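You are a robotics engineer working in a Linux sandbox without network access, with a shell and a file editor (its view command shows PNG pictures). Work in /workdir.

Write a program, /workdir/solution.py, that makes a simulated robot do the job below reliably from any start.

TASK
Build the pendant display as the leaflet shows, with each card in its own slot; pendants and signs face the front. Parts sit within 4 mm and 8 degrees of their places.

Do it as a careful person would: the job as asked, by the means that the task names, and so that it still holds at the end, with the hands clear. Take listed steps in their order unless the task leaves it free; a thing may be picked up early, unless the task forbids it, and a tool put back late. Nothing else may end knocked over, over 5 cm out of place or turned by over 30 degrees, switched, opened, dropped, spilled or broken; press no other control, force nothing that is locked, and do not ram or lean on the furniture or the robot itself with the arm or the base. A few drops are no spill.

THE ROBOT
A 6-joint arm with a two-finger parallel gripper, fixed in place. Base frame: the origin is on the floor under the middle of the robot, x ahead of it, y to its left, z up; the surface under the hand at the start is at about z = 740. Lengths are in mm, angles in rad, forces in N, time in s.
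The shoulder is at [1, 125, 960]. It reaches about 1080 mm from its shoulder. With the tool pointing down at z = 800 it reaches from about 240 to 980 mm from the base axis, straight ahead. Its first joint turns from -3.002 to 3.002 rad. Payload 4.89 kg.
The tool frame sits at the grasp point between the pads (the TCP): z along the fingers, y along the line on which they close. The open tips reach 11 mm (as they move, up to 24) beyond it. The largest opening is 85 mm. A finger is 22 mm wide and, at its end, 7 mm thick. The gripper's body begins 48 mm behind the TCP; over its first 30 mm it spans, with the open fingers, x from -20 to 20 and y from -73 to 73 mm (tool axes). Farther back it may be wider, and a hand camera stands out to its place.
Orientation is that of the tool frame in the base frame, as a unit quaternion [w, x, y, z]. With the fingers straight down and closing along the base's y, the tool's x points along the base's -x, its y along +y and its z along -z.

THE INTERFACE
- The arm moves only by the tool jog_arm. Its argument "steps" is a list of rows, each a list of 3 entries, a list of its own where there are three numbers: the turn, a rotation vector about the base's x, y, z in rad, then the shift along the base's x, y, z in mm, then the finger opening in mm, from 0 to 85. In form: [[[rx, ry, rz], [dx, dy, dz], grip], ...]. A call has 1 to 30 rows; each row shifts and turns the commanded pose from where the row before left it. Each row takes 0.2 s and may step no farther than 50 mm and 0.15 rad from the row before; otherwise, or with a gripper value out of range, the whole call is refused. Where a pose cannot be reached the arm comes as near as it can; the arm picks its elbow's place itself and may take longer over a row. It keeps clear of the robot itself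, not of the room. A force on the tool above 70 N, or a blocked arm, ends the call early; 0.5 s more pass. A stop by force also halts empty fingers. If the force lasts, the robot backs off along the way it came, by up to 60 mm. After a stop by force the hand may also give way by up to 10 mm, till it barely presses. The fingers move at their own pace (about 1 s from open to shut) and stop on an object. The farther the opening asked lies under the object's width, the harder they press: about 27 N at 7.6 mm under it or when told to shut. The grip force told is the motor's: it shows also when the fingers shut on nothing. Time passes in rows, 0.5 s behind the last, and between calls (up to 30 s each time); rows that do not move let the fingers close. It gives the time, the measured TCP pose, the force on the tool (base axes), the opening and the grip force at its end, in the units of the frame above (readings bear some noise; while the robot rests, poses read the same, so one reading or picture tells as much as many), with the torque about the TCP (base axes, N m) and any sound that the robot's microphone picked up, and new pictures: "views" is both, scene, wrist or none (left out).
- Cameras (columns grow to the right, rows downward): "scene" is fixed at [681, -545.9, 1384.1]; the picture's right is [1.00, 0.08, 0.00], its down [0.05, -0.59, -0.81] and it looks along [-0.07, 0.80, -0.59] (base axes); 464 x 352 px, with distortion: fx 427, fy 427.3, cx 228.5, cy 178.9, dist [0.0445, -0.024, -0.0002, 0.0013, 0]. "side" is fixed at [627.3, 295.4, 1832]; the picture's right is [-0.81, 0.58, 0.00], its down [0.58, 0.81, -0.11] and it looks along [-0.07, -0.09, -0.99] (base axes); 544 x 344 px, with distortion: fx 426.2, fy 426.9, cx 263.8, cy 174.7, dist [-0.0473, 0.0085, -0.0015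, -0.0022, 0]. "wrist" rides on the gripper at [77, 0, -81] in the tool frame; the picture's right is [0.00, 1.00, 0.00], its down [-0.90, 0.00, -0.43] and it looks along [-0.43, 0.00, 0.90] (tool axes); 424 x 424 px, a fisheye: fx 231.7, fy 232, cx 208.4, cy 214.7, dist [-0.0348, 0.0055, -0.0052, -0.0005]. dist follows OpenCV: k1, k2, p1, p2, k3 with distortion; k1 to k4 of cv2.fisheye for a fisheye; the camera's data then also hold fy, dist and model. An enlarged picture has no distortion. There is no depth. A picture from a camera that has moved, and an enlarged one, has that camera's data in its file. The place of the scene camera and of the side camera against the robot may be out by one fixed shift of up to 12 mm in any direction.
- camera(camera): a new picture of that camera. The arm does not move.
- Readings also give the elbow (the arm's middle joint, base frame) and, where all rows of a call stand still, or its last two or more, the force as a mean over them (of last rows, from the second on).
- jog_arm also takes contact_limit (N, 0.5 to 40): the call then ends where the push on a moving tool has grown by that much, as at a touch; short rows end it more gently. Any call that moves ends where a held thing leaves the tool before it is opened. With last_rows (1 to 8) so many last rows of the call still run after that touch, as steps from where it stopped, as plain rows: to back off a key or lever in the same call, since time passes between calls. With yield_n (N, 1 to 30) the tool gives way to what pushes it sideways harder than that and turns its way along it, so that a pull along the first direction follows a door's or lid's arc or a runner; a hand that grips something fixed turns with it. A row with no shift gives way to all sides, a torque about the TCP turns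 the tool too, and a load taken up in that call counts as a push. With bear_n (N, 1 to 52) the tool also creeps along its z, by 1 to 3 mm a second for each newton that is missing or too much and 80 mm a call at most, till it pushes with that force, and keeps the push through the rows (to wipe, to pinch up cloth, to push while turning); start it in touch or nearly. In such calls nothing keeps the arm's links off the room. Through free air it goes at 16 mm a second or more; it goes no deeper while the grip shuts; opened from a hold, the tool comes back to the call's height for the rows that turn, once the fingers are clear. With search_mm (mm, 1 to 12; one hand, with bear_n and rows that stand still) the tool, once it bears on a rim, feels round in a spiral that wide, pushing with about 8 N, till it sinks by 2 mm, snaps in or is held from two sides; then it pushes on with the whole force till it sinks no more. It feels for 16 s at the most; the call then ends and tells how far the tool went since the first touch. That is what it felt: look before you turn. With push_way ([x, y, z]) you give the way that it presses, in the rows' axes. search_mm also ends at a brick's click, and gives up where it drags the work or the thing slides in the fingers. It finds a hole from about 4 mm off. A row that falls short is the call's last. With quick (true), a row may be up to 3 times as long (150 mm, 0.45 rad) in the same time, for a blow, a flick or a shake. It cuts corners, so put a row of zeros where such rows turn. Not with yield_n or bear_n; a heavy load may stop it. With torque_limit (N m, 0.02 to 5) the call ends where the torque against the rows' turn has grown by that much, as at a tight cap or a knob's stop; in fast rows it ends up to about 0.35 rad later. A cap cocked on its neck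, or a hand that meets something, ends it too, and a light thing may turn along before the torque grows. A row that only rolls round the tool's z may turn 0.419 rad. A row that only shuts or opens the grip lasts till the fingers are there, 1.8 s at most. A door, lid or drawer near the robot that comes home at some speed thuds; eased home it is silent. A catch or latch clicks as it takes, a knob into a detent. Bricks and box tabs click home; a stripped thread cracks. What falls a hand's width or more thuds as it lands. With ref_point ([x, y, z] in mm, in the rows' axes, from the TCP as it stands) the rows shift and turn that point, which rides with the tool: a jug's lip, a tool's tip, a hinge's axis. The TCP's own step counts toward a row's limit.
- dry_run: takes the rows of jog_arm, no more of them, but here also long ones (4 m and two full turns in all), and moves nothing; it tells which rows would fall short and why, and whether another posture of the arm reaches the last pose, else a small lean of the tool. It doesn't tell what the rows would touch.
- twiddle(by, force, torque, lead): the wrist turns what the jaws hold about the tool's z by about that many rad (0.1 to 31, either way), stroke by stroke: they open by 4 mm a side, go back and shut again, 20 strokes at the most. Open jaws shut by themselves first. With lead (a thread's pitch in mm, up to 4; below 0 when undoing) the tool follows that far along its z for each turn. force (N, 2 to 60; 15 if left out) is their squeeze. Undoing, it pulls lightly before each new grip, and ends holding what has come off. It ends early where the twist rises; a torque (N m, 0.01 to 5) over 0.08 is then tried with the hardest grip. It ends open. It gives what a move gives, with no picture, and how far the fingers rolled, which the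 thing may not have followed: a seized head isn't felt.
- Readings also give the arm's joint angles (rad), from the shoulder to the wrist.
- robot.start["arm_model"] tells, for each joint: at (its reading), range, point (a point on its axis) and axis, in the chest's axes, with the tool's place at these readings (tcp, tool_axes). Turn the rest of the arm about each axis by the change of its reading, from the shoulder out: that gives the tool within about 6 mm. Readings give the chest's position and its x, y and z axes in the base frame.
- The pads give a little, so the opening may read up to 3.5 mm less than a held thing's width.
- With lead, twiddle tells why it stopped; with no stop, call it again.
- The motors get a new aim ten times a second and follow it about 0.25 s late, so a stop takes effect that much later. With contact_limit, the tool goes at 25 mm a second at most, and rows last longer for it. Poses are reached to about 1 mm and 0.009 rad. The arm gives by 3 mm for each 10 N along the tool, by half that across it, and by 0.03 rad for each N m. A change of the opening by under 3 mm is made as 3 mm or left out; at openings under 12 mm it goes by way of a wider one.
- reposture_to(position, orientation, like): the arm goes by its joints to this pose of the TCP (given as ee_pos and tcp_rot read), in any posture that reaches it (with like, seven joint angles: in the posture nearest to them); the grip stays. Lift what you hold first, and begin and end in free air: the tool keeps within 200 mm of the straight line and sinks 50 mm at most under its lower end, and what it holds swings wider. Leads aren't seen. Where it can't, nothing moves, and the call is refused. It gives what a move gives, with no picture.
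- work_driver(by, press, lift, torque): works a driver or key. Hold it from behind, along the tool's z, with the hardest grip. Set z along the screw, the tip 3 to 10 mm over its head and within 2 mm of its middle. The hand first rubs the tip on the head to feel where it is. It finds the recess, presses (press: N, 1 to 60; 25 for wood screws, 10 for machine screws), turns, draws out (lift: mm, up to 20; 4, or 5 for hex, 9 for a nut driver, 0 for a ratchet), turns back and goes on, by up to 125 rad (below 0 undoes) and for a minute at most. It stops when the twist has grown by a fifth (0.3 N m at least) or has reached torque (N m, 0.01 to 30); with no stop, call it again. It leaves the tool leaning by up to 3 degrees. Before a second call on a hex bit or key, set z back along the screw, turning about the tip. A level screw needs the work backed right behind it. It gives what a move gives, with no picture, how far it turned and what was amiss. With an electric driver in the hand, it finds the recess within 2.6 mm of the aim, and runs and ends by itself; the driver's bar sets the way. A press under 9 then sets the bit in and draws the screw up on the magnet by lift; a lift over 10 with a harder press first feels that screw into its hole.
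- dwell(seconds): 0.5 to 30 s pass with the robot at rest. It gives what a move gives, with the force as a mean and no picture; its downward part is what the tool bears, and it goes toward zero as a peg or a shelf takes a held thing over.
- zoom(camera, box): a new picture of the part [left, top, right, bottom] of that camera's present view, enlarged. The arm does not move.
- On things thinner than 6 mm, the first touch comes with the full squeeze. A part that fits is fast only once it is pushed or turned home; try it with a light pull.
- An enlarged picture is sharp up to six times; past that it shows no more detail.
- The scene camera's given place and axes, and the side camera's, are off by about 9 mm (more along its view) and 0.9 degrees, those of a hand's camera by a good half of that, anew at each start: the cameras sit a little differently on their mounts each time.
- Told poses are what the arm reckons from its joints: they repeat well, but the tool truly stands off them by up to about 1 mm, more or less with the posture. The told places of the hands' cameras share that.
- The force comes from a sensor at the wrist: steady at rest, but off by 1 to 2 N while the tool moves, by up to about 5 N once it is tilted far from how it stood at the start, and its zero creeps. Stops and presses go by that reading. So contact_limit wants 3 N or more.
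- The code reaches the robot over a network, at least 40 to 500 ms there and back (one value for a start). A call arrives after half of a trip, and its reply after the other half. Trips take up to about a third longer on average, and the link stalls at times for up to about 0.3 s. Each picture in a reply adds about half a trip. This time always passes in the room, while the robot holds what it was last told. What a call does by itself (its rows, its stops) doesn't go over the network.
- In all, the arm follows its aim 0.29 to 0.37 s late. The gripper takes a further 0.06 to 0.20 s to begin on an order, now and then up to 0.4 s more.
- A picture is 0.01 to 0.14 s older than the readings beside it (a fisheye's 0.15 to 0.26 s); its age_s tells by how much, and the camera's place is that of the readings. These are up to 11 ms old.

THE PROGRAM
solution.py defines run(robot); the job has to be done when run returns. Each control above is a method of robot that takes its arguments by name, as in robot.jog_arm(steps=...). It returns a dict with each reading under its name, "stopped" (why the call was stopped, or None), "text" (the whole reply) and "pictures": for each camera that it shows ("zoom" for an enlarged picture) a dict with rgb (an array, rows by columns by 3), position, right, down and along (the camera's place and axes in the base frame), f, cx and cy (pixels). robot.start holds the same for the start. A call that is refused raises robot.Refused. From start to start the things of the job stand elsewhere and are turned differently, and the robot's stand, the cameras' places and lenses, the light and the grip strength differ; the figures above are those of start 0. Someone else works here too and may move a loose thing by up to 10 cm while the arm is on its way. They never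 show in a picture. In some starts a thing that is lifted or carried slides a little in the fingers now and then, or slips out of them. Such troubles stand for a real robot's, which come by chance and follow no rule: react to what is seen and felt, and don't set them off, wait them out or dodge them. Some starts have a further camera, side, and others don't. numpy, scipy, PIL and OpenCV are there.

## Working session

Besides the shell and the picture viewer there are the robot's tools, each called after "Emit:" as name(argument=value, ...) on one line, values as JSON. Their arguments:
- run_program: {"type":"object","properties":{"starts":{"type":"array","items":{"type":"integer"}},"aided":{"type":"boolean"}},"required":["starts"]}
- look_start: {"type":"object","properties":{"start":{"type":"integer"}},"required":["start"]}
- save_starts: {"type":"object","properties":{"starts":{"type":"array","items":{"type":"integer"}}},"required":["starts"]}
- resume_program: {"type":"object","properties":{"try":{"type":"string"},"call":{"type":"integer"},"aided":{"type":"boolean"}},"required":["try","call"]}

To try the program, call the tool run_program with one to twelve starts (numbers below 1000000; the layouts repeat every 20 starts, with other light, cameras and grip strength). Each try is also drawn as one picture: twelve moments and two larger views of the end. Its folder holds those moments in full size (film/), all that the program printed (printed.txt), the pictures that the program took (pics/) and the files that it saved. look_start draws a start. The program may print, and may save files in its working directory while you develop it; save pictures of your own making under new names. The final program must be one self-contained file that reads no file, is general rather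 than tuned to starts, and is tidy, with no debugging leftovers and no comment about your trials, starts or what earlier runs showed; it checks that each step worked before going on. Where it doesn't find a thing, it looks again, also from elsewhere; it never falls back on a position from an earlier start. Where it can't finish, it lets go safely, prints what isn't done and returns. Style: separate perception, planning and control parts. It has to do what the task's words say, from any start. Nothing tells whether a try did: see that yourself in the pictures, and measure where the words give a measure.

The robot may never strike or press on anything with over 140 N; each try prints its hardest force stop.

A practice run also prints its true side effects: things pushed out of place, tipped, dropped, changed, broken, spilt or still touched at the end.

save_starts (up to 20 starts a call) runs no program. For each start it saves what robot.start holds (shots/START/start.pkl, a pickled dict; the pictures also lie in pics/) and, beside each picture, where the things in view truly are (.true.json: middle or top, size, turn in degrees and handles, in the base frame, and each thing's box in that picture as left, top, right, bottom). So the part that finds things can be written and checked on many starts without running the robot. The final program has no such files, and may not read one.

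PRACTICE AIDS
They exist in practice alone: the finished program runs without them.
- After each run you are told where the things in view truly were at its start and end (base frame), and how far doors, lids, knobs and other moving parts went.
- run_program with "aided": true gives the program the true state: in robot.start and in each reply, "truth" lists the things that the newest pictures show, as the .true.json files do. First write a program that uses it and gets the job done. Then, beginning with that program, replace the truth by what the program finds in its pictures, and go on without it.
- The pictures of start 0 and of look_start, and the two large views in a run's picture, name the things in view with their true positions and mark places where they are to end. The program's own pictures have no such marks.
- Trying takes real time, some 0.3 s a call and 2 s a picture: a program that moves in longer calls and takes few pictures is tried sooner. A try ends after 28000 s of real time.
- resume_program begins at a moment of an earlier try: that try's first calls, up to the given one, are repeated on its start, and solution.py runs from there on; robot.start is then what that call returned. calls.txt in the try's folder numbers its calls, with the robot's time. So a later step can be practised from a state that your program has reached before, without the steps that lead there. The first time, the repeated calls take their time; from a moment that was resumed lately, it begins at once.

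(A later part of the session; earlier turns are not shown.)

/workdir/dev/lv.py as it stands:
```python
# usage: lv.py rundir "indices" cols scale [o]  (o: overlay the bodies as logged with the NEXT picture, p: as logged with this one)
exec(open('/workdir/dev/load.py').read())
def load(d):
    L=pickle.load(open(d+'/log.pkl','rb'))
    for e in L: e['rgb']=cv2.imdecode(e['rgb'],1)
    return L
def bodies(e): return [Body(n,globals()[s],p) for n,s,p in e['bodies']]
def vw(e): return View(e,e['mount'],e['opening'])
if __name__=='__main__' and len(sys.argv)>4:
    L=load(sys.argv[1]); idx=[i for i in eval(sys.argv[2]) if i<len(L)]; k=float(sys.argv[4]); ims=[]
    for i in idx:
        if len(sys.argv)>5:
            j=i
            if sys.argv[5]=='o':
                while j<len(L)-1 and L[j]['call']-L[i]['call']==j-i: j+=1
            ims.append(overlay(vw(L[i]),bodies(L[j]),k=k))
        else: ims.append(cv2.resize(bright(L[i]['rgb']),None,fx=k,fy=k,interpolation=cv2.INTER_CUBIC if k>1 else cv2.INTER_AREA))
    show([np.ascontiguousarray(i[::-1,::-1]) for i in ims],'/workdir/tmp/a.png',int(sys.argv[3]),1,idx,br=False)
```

```bash
cd /workdir; cat src/10_geometry.py src/40_planning.py; cat tmp/t84.py
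```

```text
"""Builds the pendant display as its leaflet shows.

The hand camera is calibrated on the display's base, and models of the parts are fitted to the edges in
its pictures. Each part is located just before it is gripped, measured again in the hand together with its
seat, lowered under a force limit and checked once it has been let go.

Parts: geometry, models, perception, planning, control, and the job that ties them together.
"""

import collections
import functools
import itertools

import cv2
import numpy as np
from scipy.optimize import least_squares, linear_sum_assignment
from scipy.spatial.transform import Rotation

# ======================================================================
# Geometry (mm, rad; poses are 4 x 4 matrices)
# ======================================================================

DEG = np.pi / 180
UP = np.array([0.0, 0.0, 1.0])
CORNERS = np.array(list(itertools.product((-1.0, 1.0), repeat=3)))


def pose(position=(0, 0, 0), turn=(0, 0, 0)):
    """The pose with this position and this rotation vector."""
    result = np.eye(4)
    result[:3, :3] = cv2.Rodrigues(np.array(turn, float))[0]
    result[:3, 3] = position
    return result


def shift(x=0.0, y=0.0, z=0.0):
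    return pose((x, y, z))


def spin(x=0.0, y=0.0, z=0.0):
    return pose(turn=(x, y, z))


def turn_of(matrix):
    return Rotation.from_matrix(matrix[:3, :3]).as_rotvec()


def twist(frame):
    """Position and rotation vector of a pose, as six numbers."""
    return np.r_[frame[:3, 3], turn_of(frame)]


def inverse(frame):
    return np.linalg.inv(frame)


def apply(frame, points):
    return np.asarray(points, float) @ frame[:3, :3].T + frame[:3, 3]


def unit(vectors):
    return vectors / (np.linalg.norm(vectors, axis=-1, keepdims=True) + 1e-12)


def wrap(angle):
    return (angle + np.pi) % (2 * np.pi) - np.pi


def heading(frame):
    """The direction of a pose's x axis, seen from above."""
    return bearing(frame[:3, 0])


def bearing(vector):
    return np.arctan2(vector[1], vector[0])


def level(position, direction):
    return pose(position, (0, 0, direction))


def step_between(a, b):
    """Shift and turn, in the room's axes, that lead from one pose to another."""
    return np.r_[b[:3, 3] - a[:3, 3], turn_of(b[:3, :3] @ a[:3, :3].T)]


def stepped(frame, step):
    result = spin(*step[3:]) @ frame
    result[:3, 3] = frame[:3, 3] + step[:3]
    return result


def box(x, y, z):
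    """A box as the map from the cube [-1, 1]^3; each side is a range, or a number for plus and minus that."""
    low, high = np.array([(-r, r) if np.isscalar(r) else sorted(r) for r in (x, y, z)], float).T
    return shift(*(low + high) / 2) @ np.diag(np.r_[(high - low) / 2, 1])


def bar(a, b, width, radius):
    """A box round the line between two points of the y-z plane."""
    way = np.subtract(b, a)
    return pose((0, *a), (np.arctan2(way[1], way[0]), 0, 0)) @ box(width, (0, np.hypot(*way)), radius)


def corners_of(boxes):
    return np.einsum("nij,kj->nki", boxes[:, :3, :3], CORNERS) + boxes[:, None, :3, 3]


def rays_hit(origin, ends, boxes, skin=0.2):
    """Which straight lines from origin to ends pass through one of the boxes, deeper than its skin."""
    back = np.linalg.inv(boxes)
    limits = 1 - skin / np.linalg.norm(boxes[:, :3, :3], axis=1)
    start = back[:, :3, :3] @ origin + back[:, :3, 3]
    way = np.einsum("nij,pj->pni", back[:, :3, :3], ends - origin) + 1e-12
    first, second = (-limits - start) / way, (limits - start) / way
    enter, leave = np.minimum(first, second).max(2), np.maximum(first, second).min(2)
    return ((enter < leave) & (leave > 0) & (enter < 1)).any(1)


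def clearance(first, second, enough=40.0):
    """The least gap between two sets of boxes by separating axes, up to enough; below zero they overlap."""
    spans = [np.abs(boxes[:, :3, :3]).sum(2) for boxes in (first, second)]
    apart = np.abs(first[:, None, :3, 3] - second[None, :, :3, 3]) - spans[0][:, None] - spans[1][None]
    i, j = np.nonzero(apart.max(2) < enough)
    if not len(i):
        return enough
    a, b = first[i, :3, :3].transpose(0, 2, 1), second[j, :3, :3].transpose(0, 2, 1)
    crossed = np.cross(unit(a)[:, :, None], unit(b)[:, None]).reshape(-1, 9, 3)
    axes = unit(np.concatenate([a, b, crossed + 1e-7], 1))
    gaps = np.abs(np.einsum("nki,ni->nk", axes, first[i, :3, 3] - second[j, :3, 3]))
    gaps -= np.abs(axes @ np.concatenate([a, b], 1).transpose(0, 2, 1)).sum(2)
    return min(gaps.max(1).min(), enough)


# ======================================================================
# Planning: what the arm can reach, and how it gets there untouched
# ======================================================================

class Chain:
    """The arm's kinematics, from the model that the robot gives of itself."""

    def __init__(self, start):
        model = start["arm_model"]
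        chest = pose(start["chest position"], turn_of(np.array(start["chest axes"]).T))
        self.live = [i for i, axis in enumerate(model["axis"]) if np.any(axis)]
        self.zero, self.range = np.array(model["at"])[self.live], np.array(model["range"])[self.live]
        self.points = apply(chest, np.array(model["point"])[self.live])
        self.axes = unit(np.array(model["axis"])[self.live] @ chest[:3, :3].T)
        self.tool = chest @ pose(model["tcp"], turn_of(np.array(model["tool_axes"]).T))

    def forward(self, joints):
        """The tool's pose, and each joint's point and axis."""
        frame, points, axes = np.eye(4), [], []
        for point, axis, angle in zip(self.points, self.axes, joints - self.zero):
            points.append(apply(frame, point))
            axes.append(frame[:3, :3] @ axis)
            link = pose(turn=axis * angle)
            link[:3, 3] = point - link[:3, :3] @ point
            frame = frame @ link
        return frame @ self.tool, np.array(points), np.array(axes)

    def solve(self, target, joints):
        """The joint angles for a pose that lie next to the given ones, limits aside; None if there are none."""
        for _ in range(30):
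            tool, points, axes = self.forward(joints)
            error = step_between(tool, target) * [1, 1, 1, 300, 300, 300]
            if np.abs(error).max() < 1:
                return joints
            slopes = np.hstack([np.cross(axes, tool[:3, 3] - points), axes * 300]).T
            change = np.linalg.solve(slopes.T @ slopes + 25 * np.eye(len(joints)), slopes.T @ error)
            joints = joints + change / max(1, np.abs(change).max() / 0.4)
        return None

    def room(self, joints):
        """How far each angle is from its joint's ends and, last and in decimetres, the arm from the robot's body.

        The body bars an elbow that leans back from swinging out to the right, and the hand from the first axis.
        """
        tool, points, _ = self.forward(joints)
        behind, right = (points[0] - points[2])[:2] * (joints[1] < 0)
        gap = min(76 + 0.42 * max(behind - 150, 0) - right, np.linalg.norm(tool[:2, 3] - points[0, :2]) - 240)
        return np.r_[np.minimum(joints - self.range[:, 0], self.range[:, 1] - joints), gap / 100]

    def allows(self, joints, spare):
        """Whether these angles keep off the joints' ends, the robot's body, a stretched elbow and a flat wrist."""
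        return joints is not None and (self.room(joints) > spare).all() and joints[2] > 0.3 and np.sin(joints[4]) > 0.3

    def posture(self, target, spare=0.1):
        """The angles with which the arm reaches a pose in its usual posture, or None."""
        seed = self.zero.copy()
        seed[0] += wrap(np.arctan2(target[1, 3], target[0, 3]) - np.arctan2(self.tool[1, 3], self.tool[0, 3]))
        seed[-1] += turn_of(inverse(self.forward(seed)[0]) @ target)[2]
        joints = self.solve(target, seed)
        if joints is not None:
            joints[-1] = wrap(joints[-1])
        return joints if self.allows(joints, spare) else None

    def wrist_boxes(self, joints):
        return np.array([shift(*point) @ box(58, 58, 62) for point in self.forward(joints)[1][3:5]])


def tool_pose(position, direction, pitch=0.0):
    """The tool pointing down with its camera looking that way; pitch raises the camera's gaze."""
    return level(position, direction) @ spin(y=-pitch) @ POINTING_DOWN


def gaze(target, direction, slant, distance, low=0.0):
    """The tool's pose from which the camera sees a point, slanted from the vertical and low in its picture."""
    tool = tool_pose((0, 0, 0), direction, slant + low - 25.4 * DEG)
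    sight = (level((0, 0, 0), direction) @ spin(y=-slant))[:3, 2]
    return shift(*(target + sight * distance - (tool @ CAMERA_IN_TOOL)[:3, 3])) @ tool


def facing(tool):
    """The direction that the camera looks in, seen from above."""
    return np.arctan2(-tool[0, 1], tool[1, 1])


def line(start, end, stride=40.0):
    """Evenly spaced poses on the straight way between two poses, without the first."""
    step = step_between(start, end)
    count = int(np.ceil(max(np.linalg.norm(step[:3]) / stride, np.linalg.norm(step[3:]) / 0.12, 0.1)))
    return [stepped(start, step * (i + 1) / count) for i in range(count)]


def swing(start, end, turn):
    """Poses from start to end on which the tool turns about the vertical by turn; it starts and ends slowly."""
    rest = step_between(spin(z=turn) @ start, end)[3:]
    way = end[:3, 3] - start[:3, 3]
    count = int(np.ceil(1.5 * max(np.linalg.norm(way) / 45, (abs(turn) + np.linalg.norm(rest)) / 0.14, 0.1)))
    poses = []
    for part in (np.arange(count) + 1) / count:
        part = part * part * (3 - 2 * part)
        frame = spin(z=turn * (part - 1)) @ spin(*rest * part) @ spin(z=turn) @ start
        frame[:3, 3] = start[:3, 3] + way * part
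        poses.append(frame)
    return poses


def sweep_clearance(poses, moving, obstacles):
    """The least gap between boxes that ride with the tool through these poses and the obstacles."""
    return clearance((np.array(poses)[:, None] @ moving).reshape(-1, 4, 4), obstacles)


def ascent(chain, joints, frame, moving, obstacles):
    """Poses that lead up from this one. Near either end of the arm's reach, they lead towards its middle as well."""
    poses, inward = [frame], unit((chain.points[0] - frame[:3, 3]) * (1, 1, 0))
    while len(poses) < 60 and poses[-1][2, 3] < TABLE_HEIGHT + 520:
        raised = shift(z=15) @ poses[-1]
        angles = chain.solve(raised, joints)
        bend = 0 if angles is None else angles[2]
        draw = 15 if bend < 0.5 + 0.02 * len(poses) else -15 if chain.room(angles)[-1] < 0.2 else 0
        drawn = shift(*draw * inward) @ poses[-1]
        if draw and clearance(drawn @ moving, obstacles) > 18:
            poses.append(drawn)
        elif bend > 0.3:
            poses.append(raised)
            joints = angles
        else:
            break
    return poses


def first_fault(chain, joints, poses, obstacles):
    """What keeps the arm from going through these poses: its "reach", a "joint", an "obstacle", or None."""
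    spare = np.minimum(chain.room(joints) - 0.03, 0.02)
    for frame in poses:
        joints = chain.solve(frame, joints)
        if not chain.allows(joints, spare):
            return "reach" if joints is None or joints[2] <= 0.3 else "joint"
        if clearance(chain.wrist_boxes(joints), obstacles) < 5:
            return "obstacle"
    return None


def detours(chain, frame, ceiling):
    """Poses like this one above the ceiling, where the arm is far from stretched and free to turn the tool."""
    shoulder = chain.points[0] * (1, 1, 0)
    outward = unit(frame[:3, 3] * (1, 1, 0) - shoulder)
    return [pose(shoulder + radius * outward + (ceiling + height) * UP, turn_of(frame))
            for radius in (550, 450, 650) for height in (100, 50, 200)]


def plan_route(chain, joints, start, end, moving, obstacles, floor):
    """Up and across, as low as leaves room above the obstacles and the floor, to a pose over the end; or None."""
    there = chain.posture(end, 0.02)
    if there is None:
        return None
    ascents = ascent(chain, joints, start, moving, obstacles), ascent(chain, there, end, moving, obstacles)
    levels = [[frame[2, 3] for frame in poses] for poses in ascents]
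    obstacles = np.concatenate([obstacles, [box(3000, 3000, (0, floor))]])
    near, wanted = wrap(facing(end) - facing(start)), 18
    if np.linalg.norm(step_between(start, end) * [1, 1, 0, 150, 150, 150]) < 25:
        wanted = np.clip(sweep_clearance([start, end], moving, obstacles) - 3, 2, 18)
    for turn in (near, near - np.copysign(2 * np.pi, near)):
        for height in np.arange(min(start[2, 3], end[2, 3]), min(map(max, levels)) + 1, 15):
            up, down = (poses[:np.searchsorted(z, height - 1) + 1] for poses, z in zip(ascents, levels))
            across = swing(up[-1], down[-1], turn)
            dense = [frame for a, b in zip(up[-1:] + across, across) for frame in line(a, b, 15)]
            if sweep_clearance(dense, moving, obstacles) < wanted:
                continue
            over = sum(np.allclose(frame[:2, 3], end[:2, 3]) for frame in down) - 1
            route = up[:0:-2][::-1] + across + down[over:-1:2][::-1]
            fault = first_fault(chain, joints, route + line(route[-1], end), obstacles[:-1])
            if not fault:
                return route
            if fault == "joint":
                break
    return None
# offline: whole build with perfect execution; mode n = normal, u = one card dropped in/near display
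exec(open('/workdir/tmp/t64.py').read().split("if __name__=='__main__':\n  rng")[0])
class P: pass
def builder(w,chain):
    b=Builder.__new__(Builder); b.world=w; b.pilot=P(); b.pilot.chain=chain
    b.steps, b.grudges = collections.Counter(), collections.defaultdict(collections.Counter)
    b.out=''
    def attempt(step,seat):
        w.unseat(step.part)
        if isinstance(step,Drag):
            step.part.pose=shift(*step.way)@step.part.pose; b.out+=' drag%s'%str(apply(inverse(w.base.pose),step.part.middle)[:2].round().astype(int).tolist()).replace(' ','')
            p=step.part
            bd=w.board_under(p); p.pose=shift(z=w.table+BOARD*bool(bd)-p.corners[:,2].min())@p.pose
        else:
            b.grudges[seat][step.place.frame.tobytes()] += 2 * (step.place is not seat)
            step.part.pose=step.place.pose
            if step.place is seat: seat.part=step.part
            t=tag(step)
            if step.place is not seat or step.way.any() or step.cost>6: b.out+=' %s:%s%s'%(step.part.name.split()[-1][:4],t,'~%d'%np.linalg.norm(step.way) if step.way.any() else '')
            else: b.out+=' .'
    b.attempt=attempt
    b.surveyor=P(); b.surveyor.seek=lambda *a:None; b.surveyor.survey=lambda:None; b.surveyor.inspect=lambda *a:None
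    return b
if __name__=='__main__':
  mode=sys.argv[1]
  for d in sys.argv[3:]:
    k=int(d.split('start')[-1])%20
    chain=Chain(pickle.load(open('shots/%d/start.pkl'%k,'rb'))); w=first_world(d); t=time.time()
    b=builder(w,chain); rng=np.random.default_rng([int(sys.argv[2]),int(d.split('start')[-1])])
    if mode!='n':
        n=int(rng.integers(5,17))
        for seat in w.seats[:n]:
            part=[p for p in w.loose if p.name==seat.kind][0]; part.pose=seat.pose; seat.part=part
        part=[p for p in w.loose if p.name==w.seats[n].kind][0]
        for _ in range(2000):
            c=apply(w.base.pose,(rng.uniform(-110,110),rng.uniform(-70,80),BOARD))
            part.pose=level(c,rng.uniform(-3,3))@stood(part.shape,spin(x=rng.choice([-1,1])*np.pi/2))
            if clearance(shift(z=0.5)@part.boxes,w.obstacles([part]))>0: break
        b.out+='seat %d at %s'%(n,apply(inverse(w.base.pose),part.middle)[:2].round())
    import io,contextlib
    with contextlib.redirect_stdout(io.StringIO()): b.build()
    b.out=b.out.replace('card:rd(w2 0>0)','c').replace('rail:t(w24 0>0)','R').replace(' .','.').replace(' c c',' cc')
    b.out+=' leaflet %s'%apply(inverse(w.base.pose),w.leaflet.pose[:3,3])[:2].round()
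    print(d[5:],b.out,'| missing',[s.name for s in w.seats if not s.part],'steps',sum(b.steps.values()),'%.0fs'%(time.time()-t),flush=True)
```

```bash
cd /workdir; cat src/45_grasps.py
```

```text
# ======================================================================
# Planning: how to grip a part, and by which moves it gets to its seat
# ======================================================================

SPARE = 12.0        # how much wider than a part the fingers open
HOVER = 45.0        # how far from a part the fingertips stop for a look
SKIM = 5.0          # how far a part is lifted while it is drawn from under something

Move = collections.namedtuple("Move", "cost part start way grip place")
Drag = collections.namedtuple("Drag", "cost part tool way")


class Grip:
    """One way to hold a part, as the tool's pose in the part's frame.

    The fingers come through the origin of face, along its z, close along its y and reach bite deep.
    """

    def __init__(self, shape, cost, face, width, bite, way, pitch):
        depth = bite - 11 * abs(np.sin(pitch))
        self.tool = face @ tool_pose((0, 0, -depth), way, pitch) @ shift(z=-fingertip(width))
        self.width, self.cost, self.standoff = width, cost, bite + HOVER
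        self.by_edges, self.normal = bite < 4, face[:3, 2]
        self.regular = face[2, 2] > 0.9 and abs(pitch) < 25 * DEG
        self.gap = clearance(self.tool @ hand_boxes(width + SPARE), shape.boxes)


def holds_of(shape):
    """Where the fingers can close on a part: cost, face, width and bite."""
    def face(quarter, x):
        frame = shift(*shape.middle) @ spin(x=quarter * np.pi / 2) @ shift(x, 0, shape.half[2 - quarter % 2])
        return frame, 2 * shape.half[1 + quarter % 2]

    def upright_strip(x, z, width):
        return [(shift(x, 0, z) @ spin(z=turn) @ spin(y=np.pi / 2) @ shift(z=shape.half[1]), width)
                for turn in (np.pi / 2, -np.pi / 2)]

    if shape is SIDE:
        return ([(0, *face(0, 20), 86), (4, *face(0, 54), 40), (4, *face(2, 20), 25)]
                + [(0, *strip, 11) for place in ((54, 105, 16), (54, 90, 16), (36, 62, 52)) for strip in upright_strip(*place)])
    if shape is RAIL:
        return [(abs(x) / 40 + (13 - bite) / 2, *face(quarter, x), bite) for quarter in range(4)
                for x in (0, -30, 30, -60, 60, -90, 90, -122, 122) for bite in (13, 9, 5)]
    edge = 2 * shape.half[1] - 0.8
    if shape is CARD:
        flanks = [(2 + (z < 50), shift(22 * x, 0, z) @ spin(y=x * np.pi / 2), 2, 12) for x in (-1, 1) for z in (51, 11)]
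        return ([(0, *face(0, 0), 12), (3, *face(2, 0), 12)] + flanks
                + [(abs(z - 34) / 20, *strip, edge) for z in (48, 34, 14) for strip in upright_strip(0, z, 44)]
                + [(2, frame @ spin(z=np.pi / 2), 62, edge) for frame, _ in upright_strip(0, 31, 44)])
    places, bites = ((0, -25, 25, -60, 60, -100, 100), (16,)) if shape is HEADER else ((0, -15, 15, -30, 30), (8, 12))
    return [(abs(x) / 20 + (quarter % 2 == 0) * (bite - bites[0]) / 4, *face(quarter, x), bite)
            for quarter in range(4) for x in places for bite in ((edge,) if quarter % 2 else bites)]


@functools.cache
def grips_of(shape):
    pitches = (0, 10, 20, 30) if shape is RAIL else (0, 10, 20, 30, 45, 60)
    grips = [Grip(shape, cost + (2 if shape is SIDE and way else 0), face, width, bite, way, pitch * DEG)
             for cost, face, width, bite in holds_of(shape) for way in (0, np.pi)
             for pitch in sorted({sign * pitch for pitch in pitches for sign in (1, -1)})]
    return [grip for grip in grips if grip.gap > 0.5]


def tipped(places, shape, axis, angle, cost=0.0):
    """The ways to let a part go on one of its edges along that axis, raised by angle, so that it tips into a place."""
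    ways = []
    for place, side in itertools.product(places, (-1, 1)):
        along, corners = side * place.frame[:3, axis], apply(place.frame, shape.corners)
        hinge = shift(*corners[np.argmax(corners @ (np.cross(UP, along) - UP))])
        short = inverse(place.frame) @ hinge @ spin(*-angle * along) @ inverse(hinge) @ place.frame
        ways.append(Place(place.board, place.frame, short=short, cost=place.cost + cost))
    return ways


def staging_places(world, part, shunned):
    """Where, off the shunned boxes, a part can be set down on its way to its seat: from upright to lying flat."""
    shape, tray = part.shape, world.tray
    others = np.array([*boxes_of(world.bodies([part, *world.boards])), *shunned])
    sideways = 50 if shape is RAIL else 80
    lanes = [(tray, x, y) for x in (0, -sideways, sideways) for y in (-80, -25, 0, 26, 52, 78, 104)]
    lanes += [(world.base, x, 0) for x in (0, -50, 50) if shape is SIDE]
    long_slot = [(tray, x, LONG_SLOT_Y) for x in (0, -45, 45, -85, 85)]

    def places(sites, turns, depth=0.0):
        found = []
        for (board, x, y), turn, eighth in itertools.product(sites, turns, range(0, 8, 4 if depth else 1)):
            frame = level((x, y, BOARD - depth), eighth * np.pi / 4) @ stood(shape, turn)
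            gap = clearance(board.pose @ frame @ shape.boxes, others)
            beyond = np.abs(apply(frame, shape.corners)[:, :2]).max(0) - board.shape.half[:2] + 4
            if gap > 6 and beyond[1] < 0 and beyond[0] < 45 * (shape is RAIL):
                inset = (board.shape.half[:2] - np.abs((x, y))).min()
                cost = 60 / gap + 2 * (beyond[0] > 0) + (0 if depth else (70 / inset) ** 2)
                found.append(Place(board, frame, depth, cost=cost))
        return found

    upright, on_faces = [np.eye(4)], [spin(x=np.pi / 2), spin(x=-np.pi / 2)]
    lying = places(lanes, on_faces)
    if shape is SIDE:
        return [places(lanes, upright), lying]
    if shape is RAIL:
        standing = places(lanes, upright)
        return [standing + tipped(standing, shape, 0, 38 * DEG), lying + tipped(lying, shape, 0, 26 * DEG),
                places(lanes, [spin(x=np.pi)])]
    lying += [way for axis in (0, 2)[:1 + (shape is CARD)] for way in tipped(lying, shape, axis, 50 * DEG, 10)]
    if shape is CARD:
        return [places([(world.rack, *slot) for slot in RACK_SLOTS], upright, SOCKET), lying]
    on_ends = [spin(y=np.pi / 2), spin(y=-np.pi / 2)]
    return [places(long_slot, upright, SOCKET), places(long_slot, on_ends, SOCKET), lying]


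def way_out(part, bodies):
    """The shortest level shift after which a part can be lifted past these bodies; None if there is none."""
    def gap(shifts, ignored=()):
        obstacles = boxes_of([body for body in bodies if body.shape not in ignored])
        return sweep_clearance([shift(*way) for way in shifts], part.boxes, obstacles)

    bodies = [body for body in bodies if body.middle[2] > part.middle[2] or clearance(body.boxes, part.boxes) > -1]
    lift = np.arange(SKIM, 160, 8)[:, None] * UP
    if gap(lift, (BASE, TRAY, RACK)) > -2.5:
        return np.zeros(3)
    for length in (15, 30, 45, 60, 80):
        ways = [spin(z=turn * 30 * DEG)[:3, 0] * length for turn in range(12)]
        ways = [way for way in ways if gap(np.linspace(0, 1, 8)[:, None] * way + SKIM * UP) > -1 and gap(way + lift) > 5]
        if ways:
            return max(ways, key=lambda way: gap(way + lift))
    return None


class MovePlanner:
    """Plans the moves of one part. Its layers of places begin with the seat; each next one is a move farther off.

    Without a seat, any place will do. grudges holds extra costs for grips and places that have failed.
    """

    def __init__(self, chain, world, part, seat, grudges, shunned):
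        self.chain, self.world, self.part, self.seat = chain, world, part, seat
        self.grudges, self.shunned = grudges, shunned
        self.grips, self.obstacles = grips_of(part.shape), world.obstacles([part])
        self.ceiling = world.ceiling([part]) + 20
        self.rooms, self.onward = {}, {}

    def staging(self):
        return staging_places(self.world, self.part, self.shunned)

    def layer(self, number):
        if number == 0:
            return [self.seat] if self.seat else []
        return self.staging[number - 1] if number <= len(self.staging) else []

    def room(self, frame, grip, way=np.zeros(3)):
        """The hand's least gap while it comes to a part in that pose and takes it out that way; below zero if it can't."""
        key = frame.tobytes(), grip, way.tobytes()
        if key not in self.rooms:
            tool = shift(z=2.5 * grip.by_edges) @ frame @ grip.tool
            back, out = tool @ shift(z=-grip.standoff), shift(*way + SKIM * UP) @ tool
            rise = max(self.ceiling - self.part.at(frame).corners[:, 2].min(), HOVER)
            coming = [tool] + line(tool, back, 15) + line(back, shift(z=rise) @ back, 25)
            going = line(shift(z=SKIM) @ tool, out, 12) + line(out, shift(z=rise) @ out, 12)
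            gap = min(sweep_clearance(coming, hand_boxes(grip.width + SPARE), self.obstacles),
                      sweep_clearance([tool] + going, hand_boxes(grip.width), self.obstacles))
            for reach in (tool, tool @ shift(z=-HOVER), shift(z=min(rise, 100)) @ out):
                joints = self.chain.posture(reach) if gap > 0 else None
                gap = -1 if joints is None else min(gap, clearance(self.chain.wrist_boxes(joints), self.obstacles))
            self.rooms[key] = gap
        return self.rooms[key]

    def strains(self, frame, steepest):
        """For each grip, the cost of how far the tool leans, and how low the camera is, at a part in that pose."""
        tools = frame @ np.array([grip.tool for grip in self.grips])
        leans = np.arccos(np.clip(-tools[:, 2, 2], -1, 1))
        lowness = np.maximum(self.world.table + 60 - (tools @ CAMERA_IN_TOOL)[:, 2, 3], 0)
        return np.where(leans < steepest, leans / (12 * DEG) + (leans / (20 * DEG)) ** 2 + lowness / 5, np.inf)

    def can_take(self, frame):
        """Whether the part could be gripped and taken out if it were in that pose."""
        way = way_out(self.part.at(frame), self.world.bodies([self.part]))
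        return way is not None and any(self.room(frame, grip, way) > 2 for grip, strain
                                       in zip(self.grips, self.strains(frame, Place.steepest)) if strain < np.inf)

    def leads_on(self, place, number):
        if place not in self.onward:
            self.onward[place] = (number == 0 or not self.seat
                                  or any(self.move(place.pose, nearer, hasty=True) for nearer in range(number)))
        return self.onward[place]

    def move(self, start, number, hasty=False):
        """The cheapest move, or if hasty any, from a pose to a place of that layer from which the way goes on."""
        places, way = self.layer(number), way_out(self.part.at(start), self.world.bodies([self.part]))
        if not places or way is None:
            return None
        goals = [place.handover for place in places]
        costs = np.array([self.strains(goal, place.steepest) + place.cost + self.grudges[place.frame.tobytes()]
                          + 0.1 * np.linalg.norm(step_between(start, goal)[3:]) for place, goal in zip(places, goals)])
        costs += self.strains(start, Place.steepest) + [grip.cost + self.grudges[grip] for grip in self.grips]
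        best = None
        for row, column in zip(*np.unravel_index(np.argsort(costs, None, kind="stable"), costs.shape)):
            cost, place, grip = costs[row, column], places[row], self.grips[column]
            if cost >= (best.cost if best else np.inf) or best and hasty:
                break
            gap = min(grip.gap + 2, self.room(start, grip, way))
            if gap >= 0.5 and self.onward.get(place, True):
                gap = min(gap, self.room(goals[row], grip))
                cost += 2 * max(3 - gap, 0)
                if gap >= 0.5 and (not best or cost < best.cost) and self.leads_on(place, number):
                    best = Move(cost, self.part, start, way, grip, place)
        return best


def plan_move(chain, world, parts, seat, grudges, shunned=()):
    """The first move on the shortest way by which one of these parts gets to a seat, or None."""
    starts = []
    for part in parts:
        planner = MovePlanner(chain, world, part, seat, grudges, shunned)
        starts.append((planner, world.plumb(part)))
        if part.shape is RAIL:
            starts.append((planner, part.turned(spin(z=np.pi))))
    for number in range(4):
        moves = [move for move in (planner.move(start, number) for planner, start in starts) if move]
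        if moves:
            return min(moves, key=lambda move: move.cost)
    return None


def plan_clearing(chain, world, part, grudges):
    """A move that takes away the nearest of the things that keep the hand from a part, its load first; or None."""
    shaft = np.concatenate([shift(z=height) @ part.boxes for height in (0, 30, 60, 90)])
    gaps = {other: clearance(other.boxes, shaft) for other in world.bodies([part]) if other in world.parts}
    near = sorted((other for other in gaps if gaps[other] < 40),
                  key=lambda other: gaps[other] + 3 * len(world.load(other)) + 40 * (other.shape is SIDE))
    free = dict.fromkeys(top for other in near for top in [other] + world.load(other) if not world.load(top))
    moves = (plan_move(chain, world, [top], None, grudges, [shift(*part.middle) @ box(70, 70, 70)]) for top in free)
    return next(filter(None, moves), None)


def pressing(part, point, direction, pitch):
    """The tool's pose in which the shut fingertips touch a part, with their lowest edge over a point on it."""
    tool = tool_pose(point, direction, pitch)
    tool = tool @ shift(x=9 * np.sign(np.round(tool[2, 0], 3)), z=-fingertip(0))
    while clearance(tool @ finger_boxes(0), part.boxes) < -2:
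        tool = shift(z=2) @ tool
    return tool


def drag_ways(chain, world, part, directions):
    """Level shifts of a part, best to where it can be gripped, else towards the open: cost, direction's number, shift."""
    def gap(shifts):
        return sweep_clearance([shift(*way) for way in shifts], part.boxes, planner.obstacles)

    def openness(way):
        return gap([way + height * UP for height in (25, 50, 75)])

    planner = MovePlanner(chain, world, part, None, None, ())
    snug = min(gap([3 * UP]), 0) - 1
    for (number, direction), length in itertools.product(enumerate(directions), (14, 30, 55, 80, 110)):
        way = spin(z=direction)[:3, 0] * length
        if gap([way * share + 3 * UP for share in np.linspace(0.15, 1, 7)]) >= snug:
            end, beyond = (part.at(shift(*share * way) @ part.pose) for share in (1, 1 + 4 / length))
            falls = bool(world.board_under(part)) and not world.board_under(beyond)
            rest = world.laid_down(end) if falls or part.shape in PLATES else end.pose
            gain, settles = openness(way) - openness(0), clearance(rest @ part.shape.boxes, planner.obstacles) > -3
            cost = length / 20 - gain / 2 + 8 * falls + 4 * (length < 20)
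            if settles and planner.can_take(rest):
                yield cost, number, way
            elif gain > 4 and not falls:
                yield cost + 40, number, way
            elif gain > -2 and length > 20 and part.shape in PLATES:
                yield cost + 80, number, way


def plan_drag(chain, world, part, grudges):
    """How shut fingertips, pressed on a part that can't be gripped, best draw it into the open; or None."""
    obstacles, hand, half = world.obstacles([part]), hand_boxes(0), part.shape.half
    top = np.abs(part.pose[2, :3]).argmax()
    normal = part.pose[:3, top] * np.sign(part.pose[2, top])
    along = max({0, 1, 2} - {top}, key=lambda axis: half[axis])
    points = [part.middle + normal * half[top] + part.pose[:3, along] * half[along] * share
              for share in (0, -0.4, 0.4, -0.75, 0.75)]
    points = [point for point in points if rays_hit(point, point - 2 * normal[None], part.boxes)[0]]
    directions = bearing(part.pose[:3, along]) + np.arange(8) * np.pi / 4
    touches = []
    for (rank, point), direction, pitch in itertools.product(enumerate(points), directions, range(-60, 61, 15)):
        tool = pressing(part, point, direction, pitch * DEG)
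        if sweep_clearance(way_off(tool), hand, obstacles) > 0.5:
            room = clearance(tool @ hand[len(finger_boxes(0)):], obstacles)
            touches.append((rank + abs(pitch) / 10 + max(15 - room, 0), tool))
    ways = drag_ways(chain, world, part, directions) if touches else ()
    drags = [(Drag(cost + more + grudges["drag", number], part, tool, way), number)
             for cost, number, way in ways for more, tool in touches]
    for drag, number in sorted(drags, key=lambda pair: pair[0].cost):
        end = shift(*drag.way) @ drag.tool
        if sweep_clearance(line(drag.tool, end, 10) + way_off(end), hand, obstacles) > 0.5:
            postures = [chain.posture(frame) for tool in (drag.tool, end) for frame in (tool, way_off(tool)[-1])]
            if all(joints is not None and clearance(chain.wrist_boxes(joints), obstacles) > 5 for joints in postures):
                grudges.update({("drag", number): 5, "drags": 1})
                return drag
    return None


def drawn_back(tool):
    """The poses through which the fingertips leave what they press on: a little up, then back along the fingers."""
    raised = shift(z=8) @ tool
    return [raised] + line(raised, raised @ shift(z=-HOVER), 15)


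def way_off(tool):
    """The poses from pressing on something up into the open."""
    poses = [tool] + drawn_back(tool)
    return poses + line(poses[-1], shift(z=100) @ poses[-1], 25)
```

```bash
cd /workdir; cat src/60_job.py
```

```text
# ======================================================================
# Control: picking a part up and setting it down
# ======================================================================

ENTRY = 9.0         # how far over the rim of its place a part is lined up
PROBES = [(0, 0), (0, -4.5), (0, 0), (-1.5, 0), (1.5, 0), (0, 1.3), (0, -1.3), (-3, 0), (3, 0), (0, 2.6), (0, -2.6),
          (-1.5, 1.3), (1.5, -1.3), (1.5, 1.3), (-1.5, -1.3), (-4.5, 0), (4.5, 0), (-6, 0), (6, 0)]


class Handler:
    """Carries out moves, by sight and by touch."""

    def __init__(self, pilot, surveyor):
        self.pilot, self.surveyor = pilot, surveyor

    def carry_out(self, move, sure):
        """Takes the part to its place. If it won't go there, it is put back where it was."""
        pilot = self.pilot
        origin = self.pick(move, sure)
        taken = pilot.grasp
        for last_try in (False, True):
            try:
                self.align(move, taken, 0.35 if last_try else 0.5)
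                self.lower(move.place)
                return self.release(move.grip.width + move.place.spare, move.grip.standoff)
            except Slip:
                raise
            except Trouble as trouble:
                note("TROUBLE", trouble)  # dev
                pilot.feel_to(shift(z=40) @ pilot.aim, 4.0, 15)
                if last_try:
                    pilot.travel_over(shift(z=30) @ origin)
                    raise
                self.surveyor.look_round(move.place.pose[:3, 3], ((-60, 15), (60, 15)))

    def pick(self, move, sure):
        """Grips a part and lifts it. Gives the tool's pose in which it could be put back.

        sure means that the part has just been examined, so that it need not show from where the hand comes.
        """
        pilot, part, grip, plumb = self.pilot, move.part, move.grip, self.pilot.world.plumb
        part.pose, wider = move.start, hand_boxes(grip.width + 2 * SPARE)
        roomy = grip.width < 5 and clearance(part.pose @ grip.tool @ wider, pilot.world.obstacles([part])) > 5
        pilot.grip = grip.width + SPARE * (1 + roomy)
        hover = part.pose @ grip.tool @ shift(z=-grip.standoff)
        pilot.travel_over(hover)
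        if pilot.aim[2, 3] > hover[2, 3] + 5 and pilot.feel_to(hover, 20.0, 8):
            raise Trouble(f"the hand met something on its way to the {part.name}")
        for reach in (6, 0):
            before = part.pose  # dev
            if not self.surveyor.fit_loose(part, reach) and not sure:
                raise Trouble(f"the {part.name} is not where it was")
            note("pick", part.name, twist(inverse(before) @ part.pose))  # dev
            if pilot.feel_to(plumb(part) @ shift(*3 * grip.by_edges * grip.normal) @ grip.tool, 4.0, 6):
                raise Trouble(f"the fingers met something at the {part.name}")
        if grip.by_edges:
            self.touch_down(grip, part.pose[:3, :3] @ grip.normal)
        pilot.set_grip(grip.width - SPARE if grip.by_edges else 0)
        note("grip", pilot.reading["opening"], pilot.force)  # dev
        if not pilot.holds(grip.width):
            raise Trouble(f"the {part.name} is not between the fingers")
        origin = shift(*move.way) @ pilot.aim
        off = twist(inverse(plumb(part) @ grip.tool) @ pilot.tool) * (1, 0, 1, 0, 1, 0)
        pilot.held, pilot.held_width, pilot.grasp = part, grip.width, grip.tool @ pose(off[:3], off[3:])
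        self.lift(move)
        return origin

    def lift(self, move):
        """Takes the held part out of where it is. A card that is wedged would take its rail along, so it is set straight."""
        pilot, turn = self.pilot, self.pilot.world.unwedging(move.part)
        steps = [shift(z=SKIM), shift(*move.way)] * int(move.way.any()) + [shift(z=22)]
        for step in [turn] * (turn is not None) + steps:
            if pilot.feel_to(step @ pilot.tool, 2.0, 15):
                raise Trouble(f"the {move.part.name} does not come free")

    def touch_down(self, grip, normal):
        """Feels for what a thin part lies on, and backs off as far as the fingertips advance when they shut."""
        pilot = self.pilot
        advance = fingertip(grip.width) - fingertip(grip.width + SPARE)
        if pilot.feel_to(shift(*-normal * (advance + 7) * max(normal[2], 0.7)) @ pilot.aim, 0.8, 3):
            note("touch", pilot.tool[2, 3], pilot.aim[2, 3], pilot.force)  # dev
            pilot.follow([pilot.aim @ shift(z=-0.8 * advance)])

    def align(self, move, taken, least):
        """Brings the held part over its place, seeing both in the same pictures. Its board needs the support least."""
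        pilot, part, place = self.pilot, move.part, move.place

        def entry(height=ENTRY):
            return shift(*place.way * (place.depth + height)) @ place.handover

        pilot.travel_over(entry(ENTRY + 12) @ pilot.grasp)
        for attempt in range(4):
            part.pose = pilot.tool @ inverse(pilot.grasp)
            goal = part.at(place.handover).corners
            feet = goal[:, 2] < goal[:, 2].min() + 6
            views = pilot.look(np.r_[part.corners, goal[feet].mean(0) + CORNERS * (40, 40, 10)])
            found = self.surveyor.fit_board(views, place.board, 0 if attempt else 5, least)
            if not found and place.depth and not attempt:
                raise Trouble(f"the {place.board.name} is not where it was")
            self.surveyor.fit_held(views, taken, move.grip.regular)
            miss = np.abs((part.corners - part.at(entry()).corners)[feet, :2]).max()
            note("miss", round(miss, 2), twist(inverse(entry()) @ part.pose))  # dev
            if attempt and miss < (0.9 if place.depth else 3):
                break
            if attempt:
                pilot.aim = stepped(pilot.aim, 0.6 * step_between(pilot.aim, pilot.tool))
            if pilot.feel_to(entry() @ pilot.grasp, 4.0, 6):
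                raise Trouble(f"the {part.name} met something over its place")

    def lower(self, place):
        """Lowers the part till it stops. Where it lands on a slot's rim, it is lifted and tried a little aside."""
        pilot, part, way = self.pilot, self.pilot.held, place.way
        goal, start, slide = part.at(place.handover), pilot.aim, 0.0
        across = goal.pose[:3, 1]
        for x, y in PROBES if place.depth else PROBES[:1]:
            above = shift(*np.cross(across, way) * x + across * y) @ start
            pilot.follow(line(pilot.aim, shift(*way * ((start - pilot.aim)[:3, 3] @ way)) @ pilot.aim, 8) + [above])
            for limit in (6, 18):
                touched = pilot.feel_to(shift(*-way * (ENTRY + place.depth + 5)) @ above, 1.4, limit)
                part.pose = pilot.tool @ inverse(pilot.grasp)
                height = (part.middle - goal.middle) @ way
                note("down", (x, y), bool(touched), twist(inverse(goal.pose) @ part.pose), round(height, 1), pilot.force)  # dev
                if part.shape in PLATES or not 1.8 < height < place.depth - 2:
                    break
            if place.carriers and not touched and height < -4.2:
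                raise Trouble(f"nothing bears the {part.name} at its place")
            if height < slide + (place.leeway if place.depth else 8):
                part.pose = part.likely = place.pose
                return
            slide = max(slide, height - place.depth)
        raise Trouble(f"the {part.name} does not go into its place")

    def release(self, opening, standoff):
        """Opens the fingers and draws them off the part."""
        pilot = self.pilot
        pilot.held, pilot.held_width = None, 0.0
        pilot.set_grip(min(opening, 85.0))
        pilot.follow(line(pilot.aim, pilot.aim @ shift(z=-standoff), 8))

    def back_off(self):
        """After a trouble: sets a held part down on what is under it, lets go and draws the hand back."""
        pilot, part = self.pilot, self.pilot.held
        if part:
            pilot.held_width, width = 0.0, pilot.held_width
            if pilot.holds(width):
                height = part.at(pilot.tool @ inverse(pilot.grasp)).corners[:, 2].min() - pilot.world.table
                pilot.feel_to(shift(z=-height - 3) @ pilot.aim, 3.0, 5)
            part.pose = part.likely = pilot.tool @ inverse(pilot.grasp)
        self.release(max(pilot.opening + SPARE, pilot.grip), HOVER + 15)

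    def drag(self, drag):
        """Presses the shut fingertips on a part and draws it along."""
        pilot, part = self.pilot, drag.part
        pilot.grip = 0.0
        near, *_, far = drawn_back(drag.tool)
        pilot.travel_over(far)
        blocked = any(pilot.feel_to(goal, 8.0, 6) for goal in (far, near))
        unloaded = pilot.force[2]
        if blocked or not pilot.feel_to(shift(z=-8) @ drag.tool, 0.8, 3):
            raise Trouble(f"the {part.name} is not under the fingertips")
        start = pilot.tool
        note("drag", unloaded, pilot.force, twist(inverse(drag.tool) @ pilot.tool))  # dev
        pilot.press_along(drag.way, max(unloaded + 4, 1))
        note("dragged", pilot.force, (pilot.tool - start)[:3, 3], drag.way)  # dev
        part.pose = shift(*(pilot.tool - start)[:2, 3]) @ part.pose
        if pilot.tool[2, 3] < start[2, 3] - 4:
            part.pose = pilot.world.laid_down(part)
        pilot.follow(drawn_back(pilot.aim))


# ======================================================================
# The job
# ======================================================================

class Builder:
    """Fills the seats in the leaflet's order. One that can't be filled for now is tried again after the next."""

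    STEPS, DRAGS = 50, 6    # for one seat, at most
    ALL_STEPS = 220         # for the whole display, at most
    SETBACK = 3             # the steps that a failure counts as, on top of its own

    def __init__(self, robot):
        self.world = World()
        self.pilot = Pilot(robot, self.world)
        self.surveyor = Surveyor(self.pilot, self.world, robot.start["pictures"]["scene"])
        self.handler = Handler(self.pilot, self.surveyor)
        self.steps, self.grudges = collections.Counter(), collections.defaultdict(collections.Counter)
        self.missed = None

    def build(self):
        """Builds the display, looks it over, and puts right what has been disturbed on the way."""
        seats = self.world.seats
        self.surveyor.survey()
        for _ in range(3):
            while any(self.fill(seat) for seat in seats if seat.ready and self.may_work_on(seat)):
                pass
            plates = [seat for seat in seats if seat.part and seat.part.shape in PLATES]
            for _, row in itertools.groupby(plates, lambda seat: seat.carriers):
                self.surveyor.inspect(list(row))
            if all(seat.part for seat in seats):
                return

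    def may_work_on(self, seat):
        return self.steps[seat] < self.STEPS and sum(self.steps.values()) < self.ALL_STEPS

    def fill(self, seat):
        """Works on a seat for as long as there is a step to take. Tells whether the display has changed."""
        world, built = self.world, self.world.built
        try:
            if all(part.name != seat.kind for part in world.loose):
                self.steps[seat] += self.SETBACK
                self.surveyor.find_again(next(p for p in world.parts if p.name == seat.kind and p.pose is None))
            while not seat.part and self.may_work_on(seat):
                self.steps[seat] += 1
                for rail in [part for part in world.loose if part.shape is RAIL and self.steps[seat] % 5 == 0]:
                    self.surveyor.seek(rail)
                self.attempt(self.next_step(seat), seat)
        except Trouble as trouble:
            print(f"The {seat.name} has to wait: {trouble}.")
            note("FAILED", seat.name, trouble)  # dev
            self.steps[seat] += self.SETBACK
        return world.built != built

    def next_step(self, seat):
        """A move or drag that helps to fill the seat. What lies where the display is built goes first."""
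        world, chain, grudges = self.world, self.pilot.chain, self.grudges[seat]
        intruders = [part for part in world.loose if world.in_the_way(part)]
        fitting = [part for part in intruders or world.loose if part.name == seat.kind]
        if not seat.ready:
            fitting, intruders = [], [part for part in fitting if world.board_under(part) is world.base]
        if not fitting + intruders:
            raise Trouble("it can't be found" if seat.ready else "what carries it is not in place")
        part = (fitting + intruders)[0]
        drags = grudges["drags"] < self.DRAGS and not world.in_slot(part)
        elusive = part.shape in PLATES and grudges["misses"] > 2 * (grudges["drags"] + 1)
        step = (drags and elusive and plan_drag(chain, world, part, grudges)
                or plan_move(chain, world, fitting, seat, grudges) or plan_move(chain, world, intruders, None, grudges)
                or drags and plan_drag(chain, world, part, grudges) or plan_clearing(chain, world, part, grudges))
        if not step:
            raise Trouble(f"there is no room to grip the {part.name}")
        return step

    def attempt(self, step, seat):
        """Carries out a move or a drag, and sees where the part has got to."""
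        part, hints, grudges = step.part, [step.part.pose], self.grudges[seat]
        if isinstance(step, Move): note("MOVE", seat.name, part.name, round(step.cost, 1), type(step.place).__name__, twist(step.place.frame), twist(step.grip.tool), step.grip.width, round(np.linalg.norm(twist(step.place.short)[3:]), 2))  # dev
        else: note("DRAG", part.name, step.cost, twist(step.tool), step.way)  # dev
        sure, self.missed = part is self.missed, None
        self.world.unseat(part)
        try:
            if isinstance(step, Drag):
                self.handler.drag(step)
            else:
                hints.append(step.place.pose)
                grudges[step.place.frame.tobytes()] += 2 * (step.place is not seat)
                self.handler.carry_out(step, sure)
                seat.part = part if step.place is seat else None
        except Trouble as trouble:
            print(f"{seat.name}: {trouble}.")
            note("TROUBLE", trouble)  # dev
            if not self.pilot.held:
                self.missed = part
                grudges["misses"] += 1
            self.handler.back_off()
            if isinstance(trouble, Slip):
                return self.surveyor.find_again(part, hints)
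            self.steps[seat] += self.SETBACK
            if isinstance(step, Move):
                grudges[step.grip] += 3
            self.surveyor.look_round(part.middle, ((-60, 15), (60, 15)))
        if seat.part:
            self.surveyor.inspect([seat])
        else:
            self.surveyor.seek(part, hints)
        for carrier in step.place.carriers if isinstance(step, Move) and not seat.part else ():
            if carrier.part:
                self.surveyor.inspect([carrier])

    def finish(self):
        """Leaves the hand empty and above everything."""
        pilot = self.pilot
        if pilot.held:
            self.handler.back_off()
        rise = max(self.world.table + 260 - pilot.aim[2, 3], 0)
        pilot.follow(line(pilot.aim, shift(z=rise) @ pilot.aim, 20))


def run(robot):
    builder = Builder(robot)
    for stage in (builder.build, builder.finish):
        try:
            stage()
        except (Trouble, robot.Refused) as trouble:
            print(f"Stopped: {trouble}.")
    missing = [seat.name for seat in builder.world.seats if not seat.part]
    print("Not in place: " + ", ".join(missing) + "." if missing else "The display is built.")
```

```bash
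cd /workdir; cat tmp/t64.py | head -40; time python3 tmp/t105.py runs/019_start32; ls runs | grep -E "start(12|32|52|13|33|53)$"
```

```text
exec(open('/workdir/dev/lv.py').read().split("if __name__")[0])
def note(*a): pass
def world_of(e):
    w=World(); B=bodies(e)
    for b in B:
        if b.name in('base','tray','rack','leaflet'): getattr(w,b.name).pose=b.pose
        else: w.parts.append(b)
    w.table=w.base.pose[2,3]; return w
def tag(m):
    lean=lambda f:round(np.arccos(-(f@m.grip.tool)[2,2])/DEG)
    return '%s%s(w%d %d>%d)'%('S' if isinstance(m.place,Seat) else m.place.board.name[0],'d'*bool(m.place.depth),m.grip.width,lean(m.start),lean(m.place.handover))
def first_world(d):
    L=load(d); e=[x for x in L if x['held']][0]; i=L.index(e) if 0 else [k for k,x in enumerate(L) if x is e][0]
    return world_of(L[i-1])
if __name__=='__main__':
  rng=np.random.default_rng(0); which=eval(sys.argv[1]); n=int(sys.argv[2])
  for d in sys.argv[3:]:
    k=int(d.split('start')[-1])%20
    chain=Chain(pickle.load(open('shots/%d/start.pkl'%k,'rb'))); w=first_world(d); print('==',d)
    for i,seat in enumerate(w.seats):
        part=[p for p in w.loose if p.name==seat.kind][0]; home=part.middle
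        for _ in range(n*(i in which)):
            for _ in range(500):
                s=rng.uniform(0,0.7); c=home*(1-s)+seat.pose[:3,3]*s+rng.normal(0,40,3)
                part.pose=level((*c[:2],w.table),rng.uniform(-3,3))@stood(part.shape,spin(x=rng.choice([-1,1])*np.pi/2))
                b=w.board_under(part)
                if b: part.pose=shift(z=BOARD)@part.pose
                if clearance(shift(z=0.5)@part.boxes,w.obstacles([part]))>0: break
            out='%s on %s %s: '%(seat.name,b.name if b else 'table',part.middle[:2].round()); t=time.time(); g=collections.Counter()
            for _ in range(6):
                m=plan_move(chain,w,[part],seat,g)
                if not m:
                    dr=g['drags']<3 and plan_drag(chain,w,part,g)
                    if not dr: out+=' NONE'; break
                    part.pose=shift(*dr.way)@part.pose; out+=' drag'; continue
                out+=' '+tag(m)
                if m.place is seat: break
                part.pose=m.place.pose
            print(out,'%.0fs'%(time.time()-t),flush=True)
        part.pose=seat.pose; seat.part=part
12 ................... {'look': 8} {'look': 47, 'MOVES': 19, 'DETOUR': 2} fails ['top rail'] [] rows 2090 worst 0.60 15s
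003_start12
004_start12
006_start13
011_start12
013_start13
019_start32
019_start33
021_start12
022_start12
023_start12
024_start52
024_start53
025_start52
real	0m16.946s
user	0m14.443s
sys	0m0.247s
```

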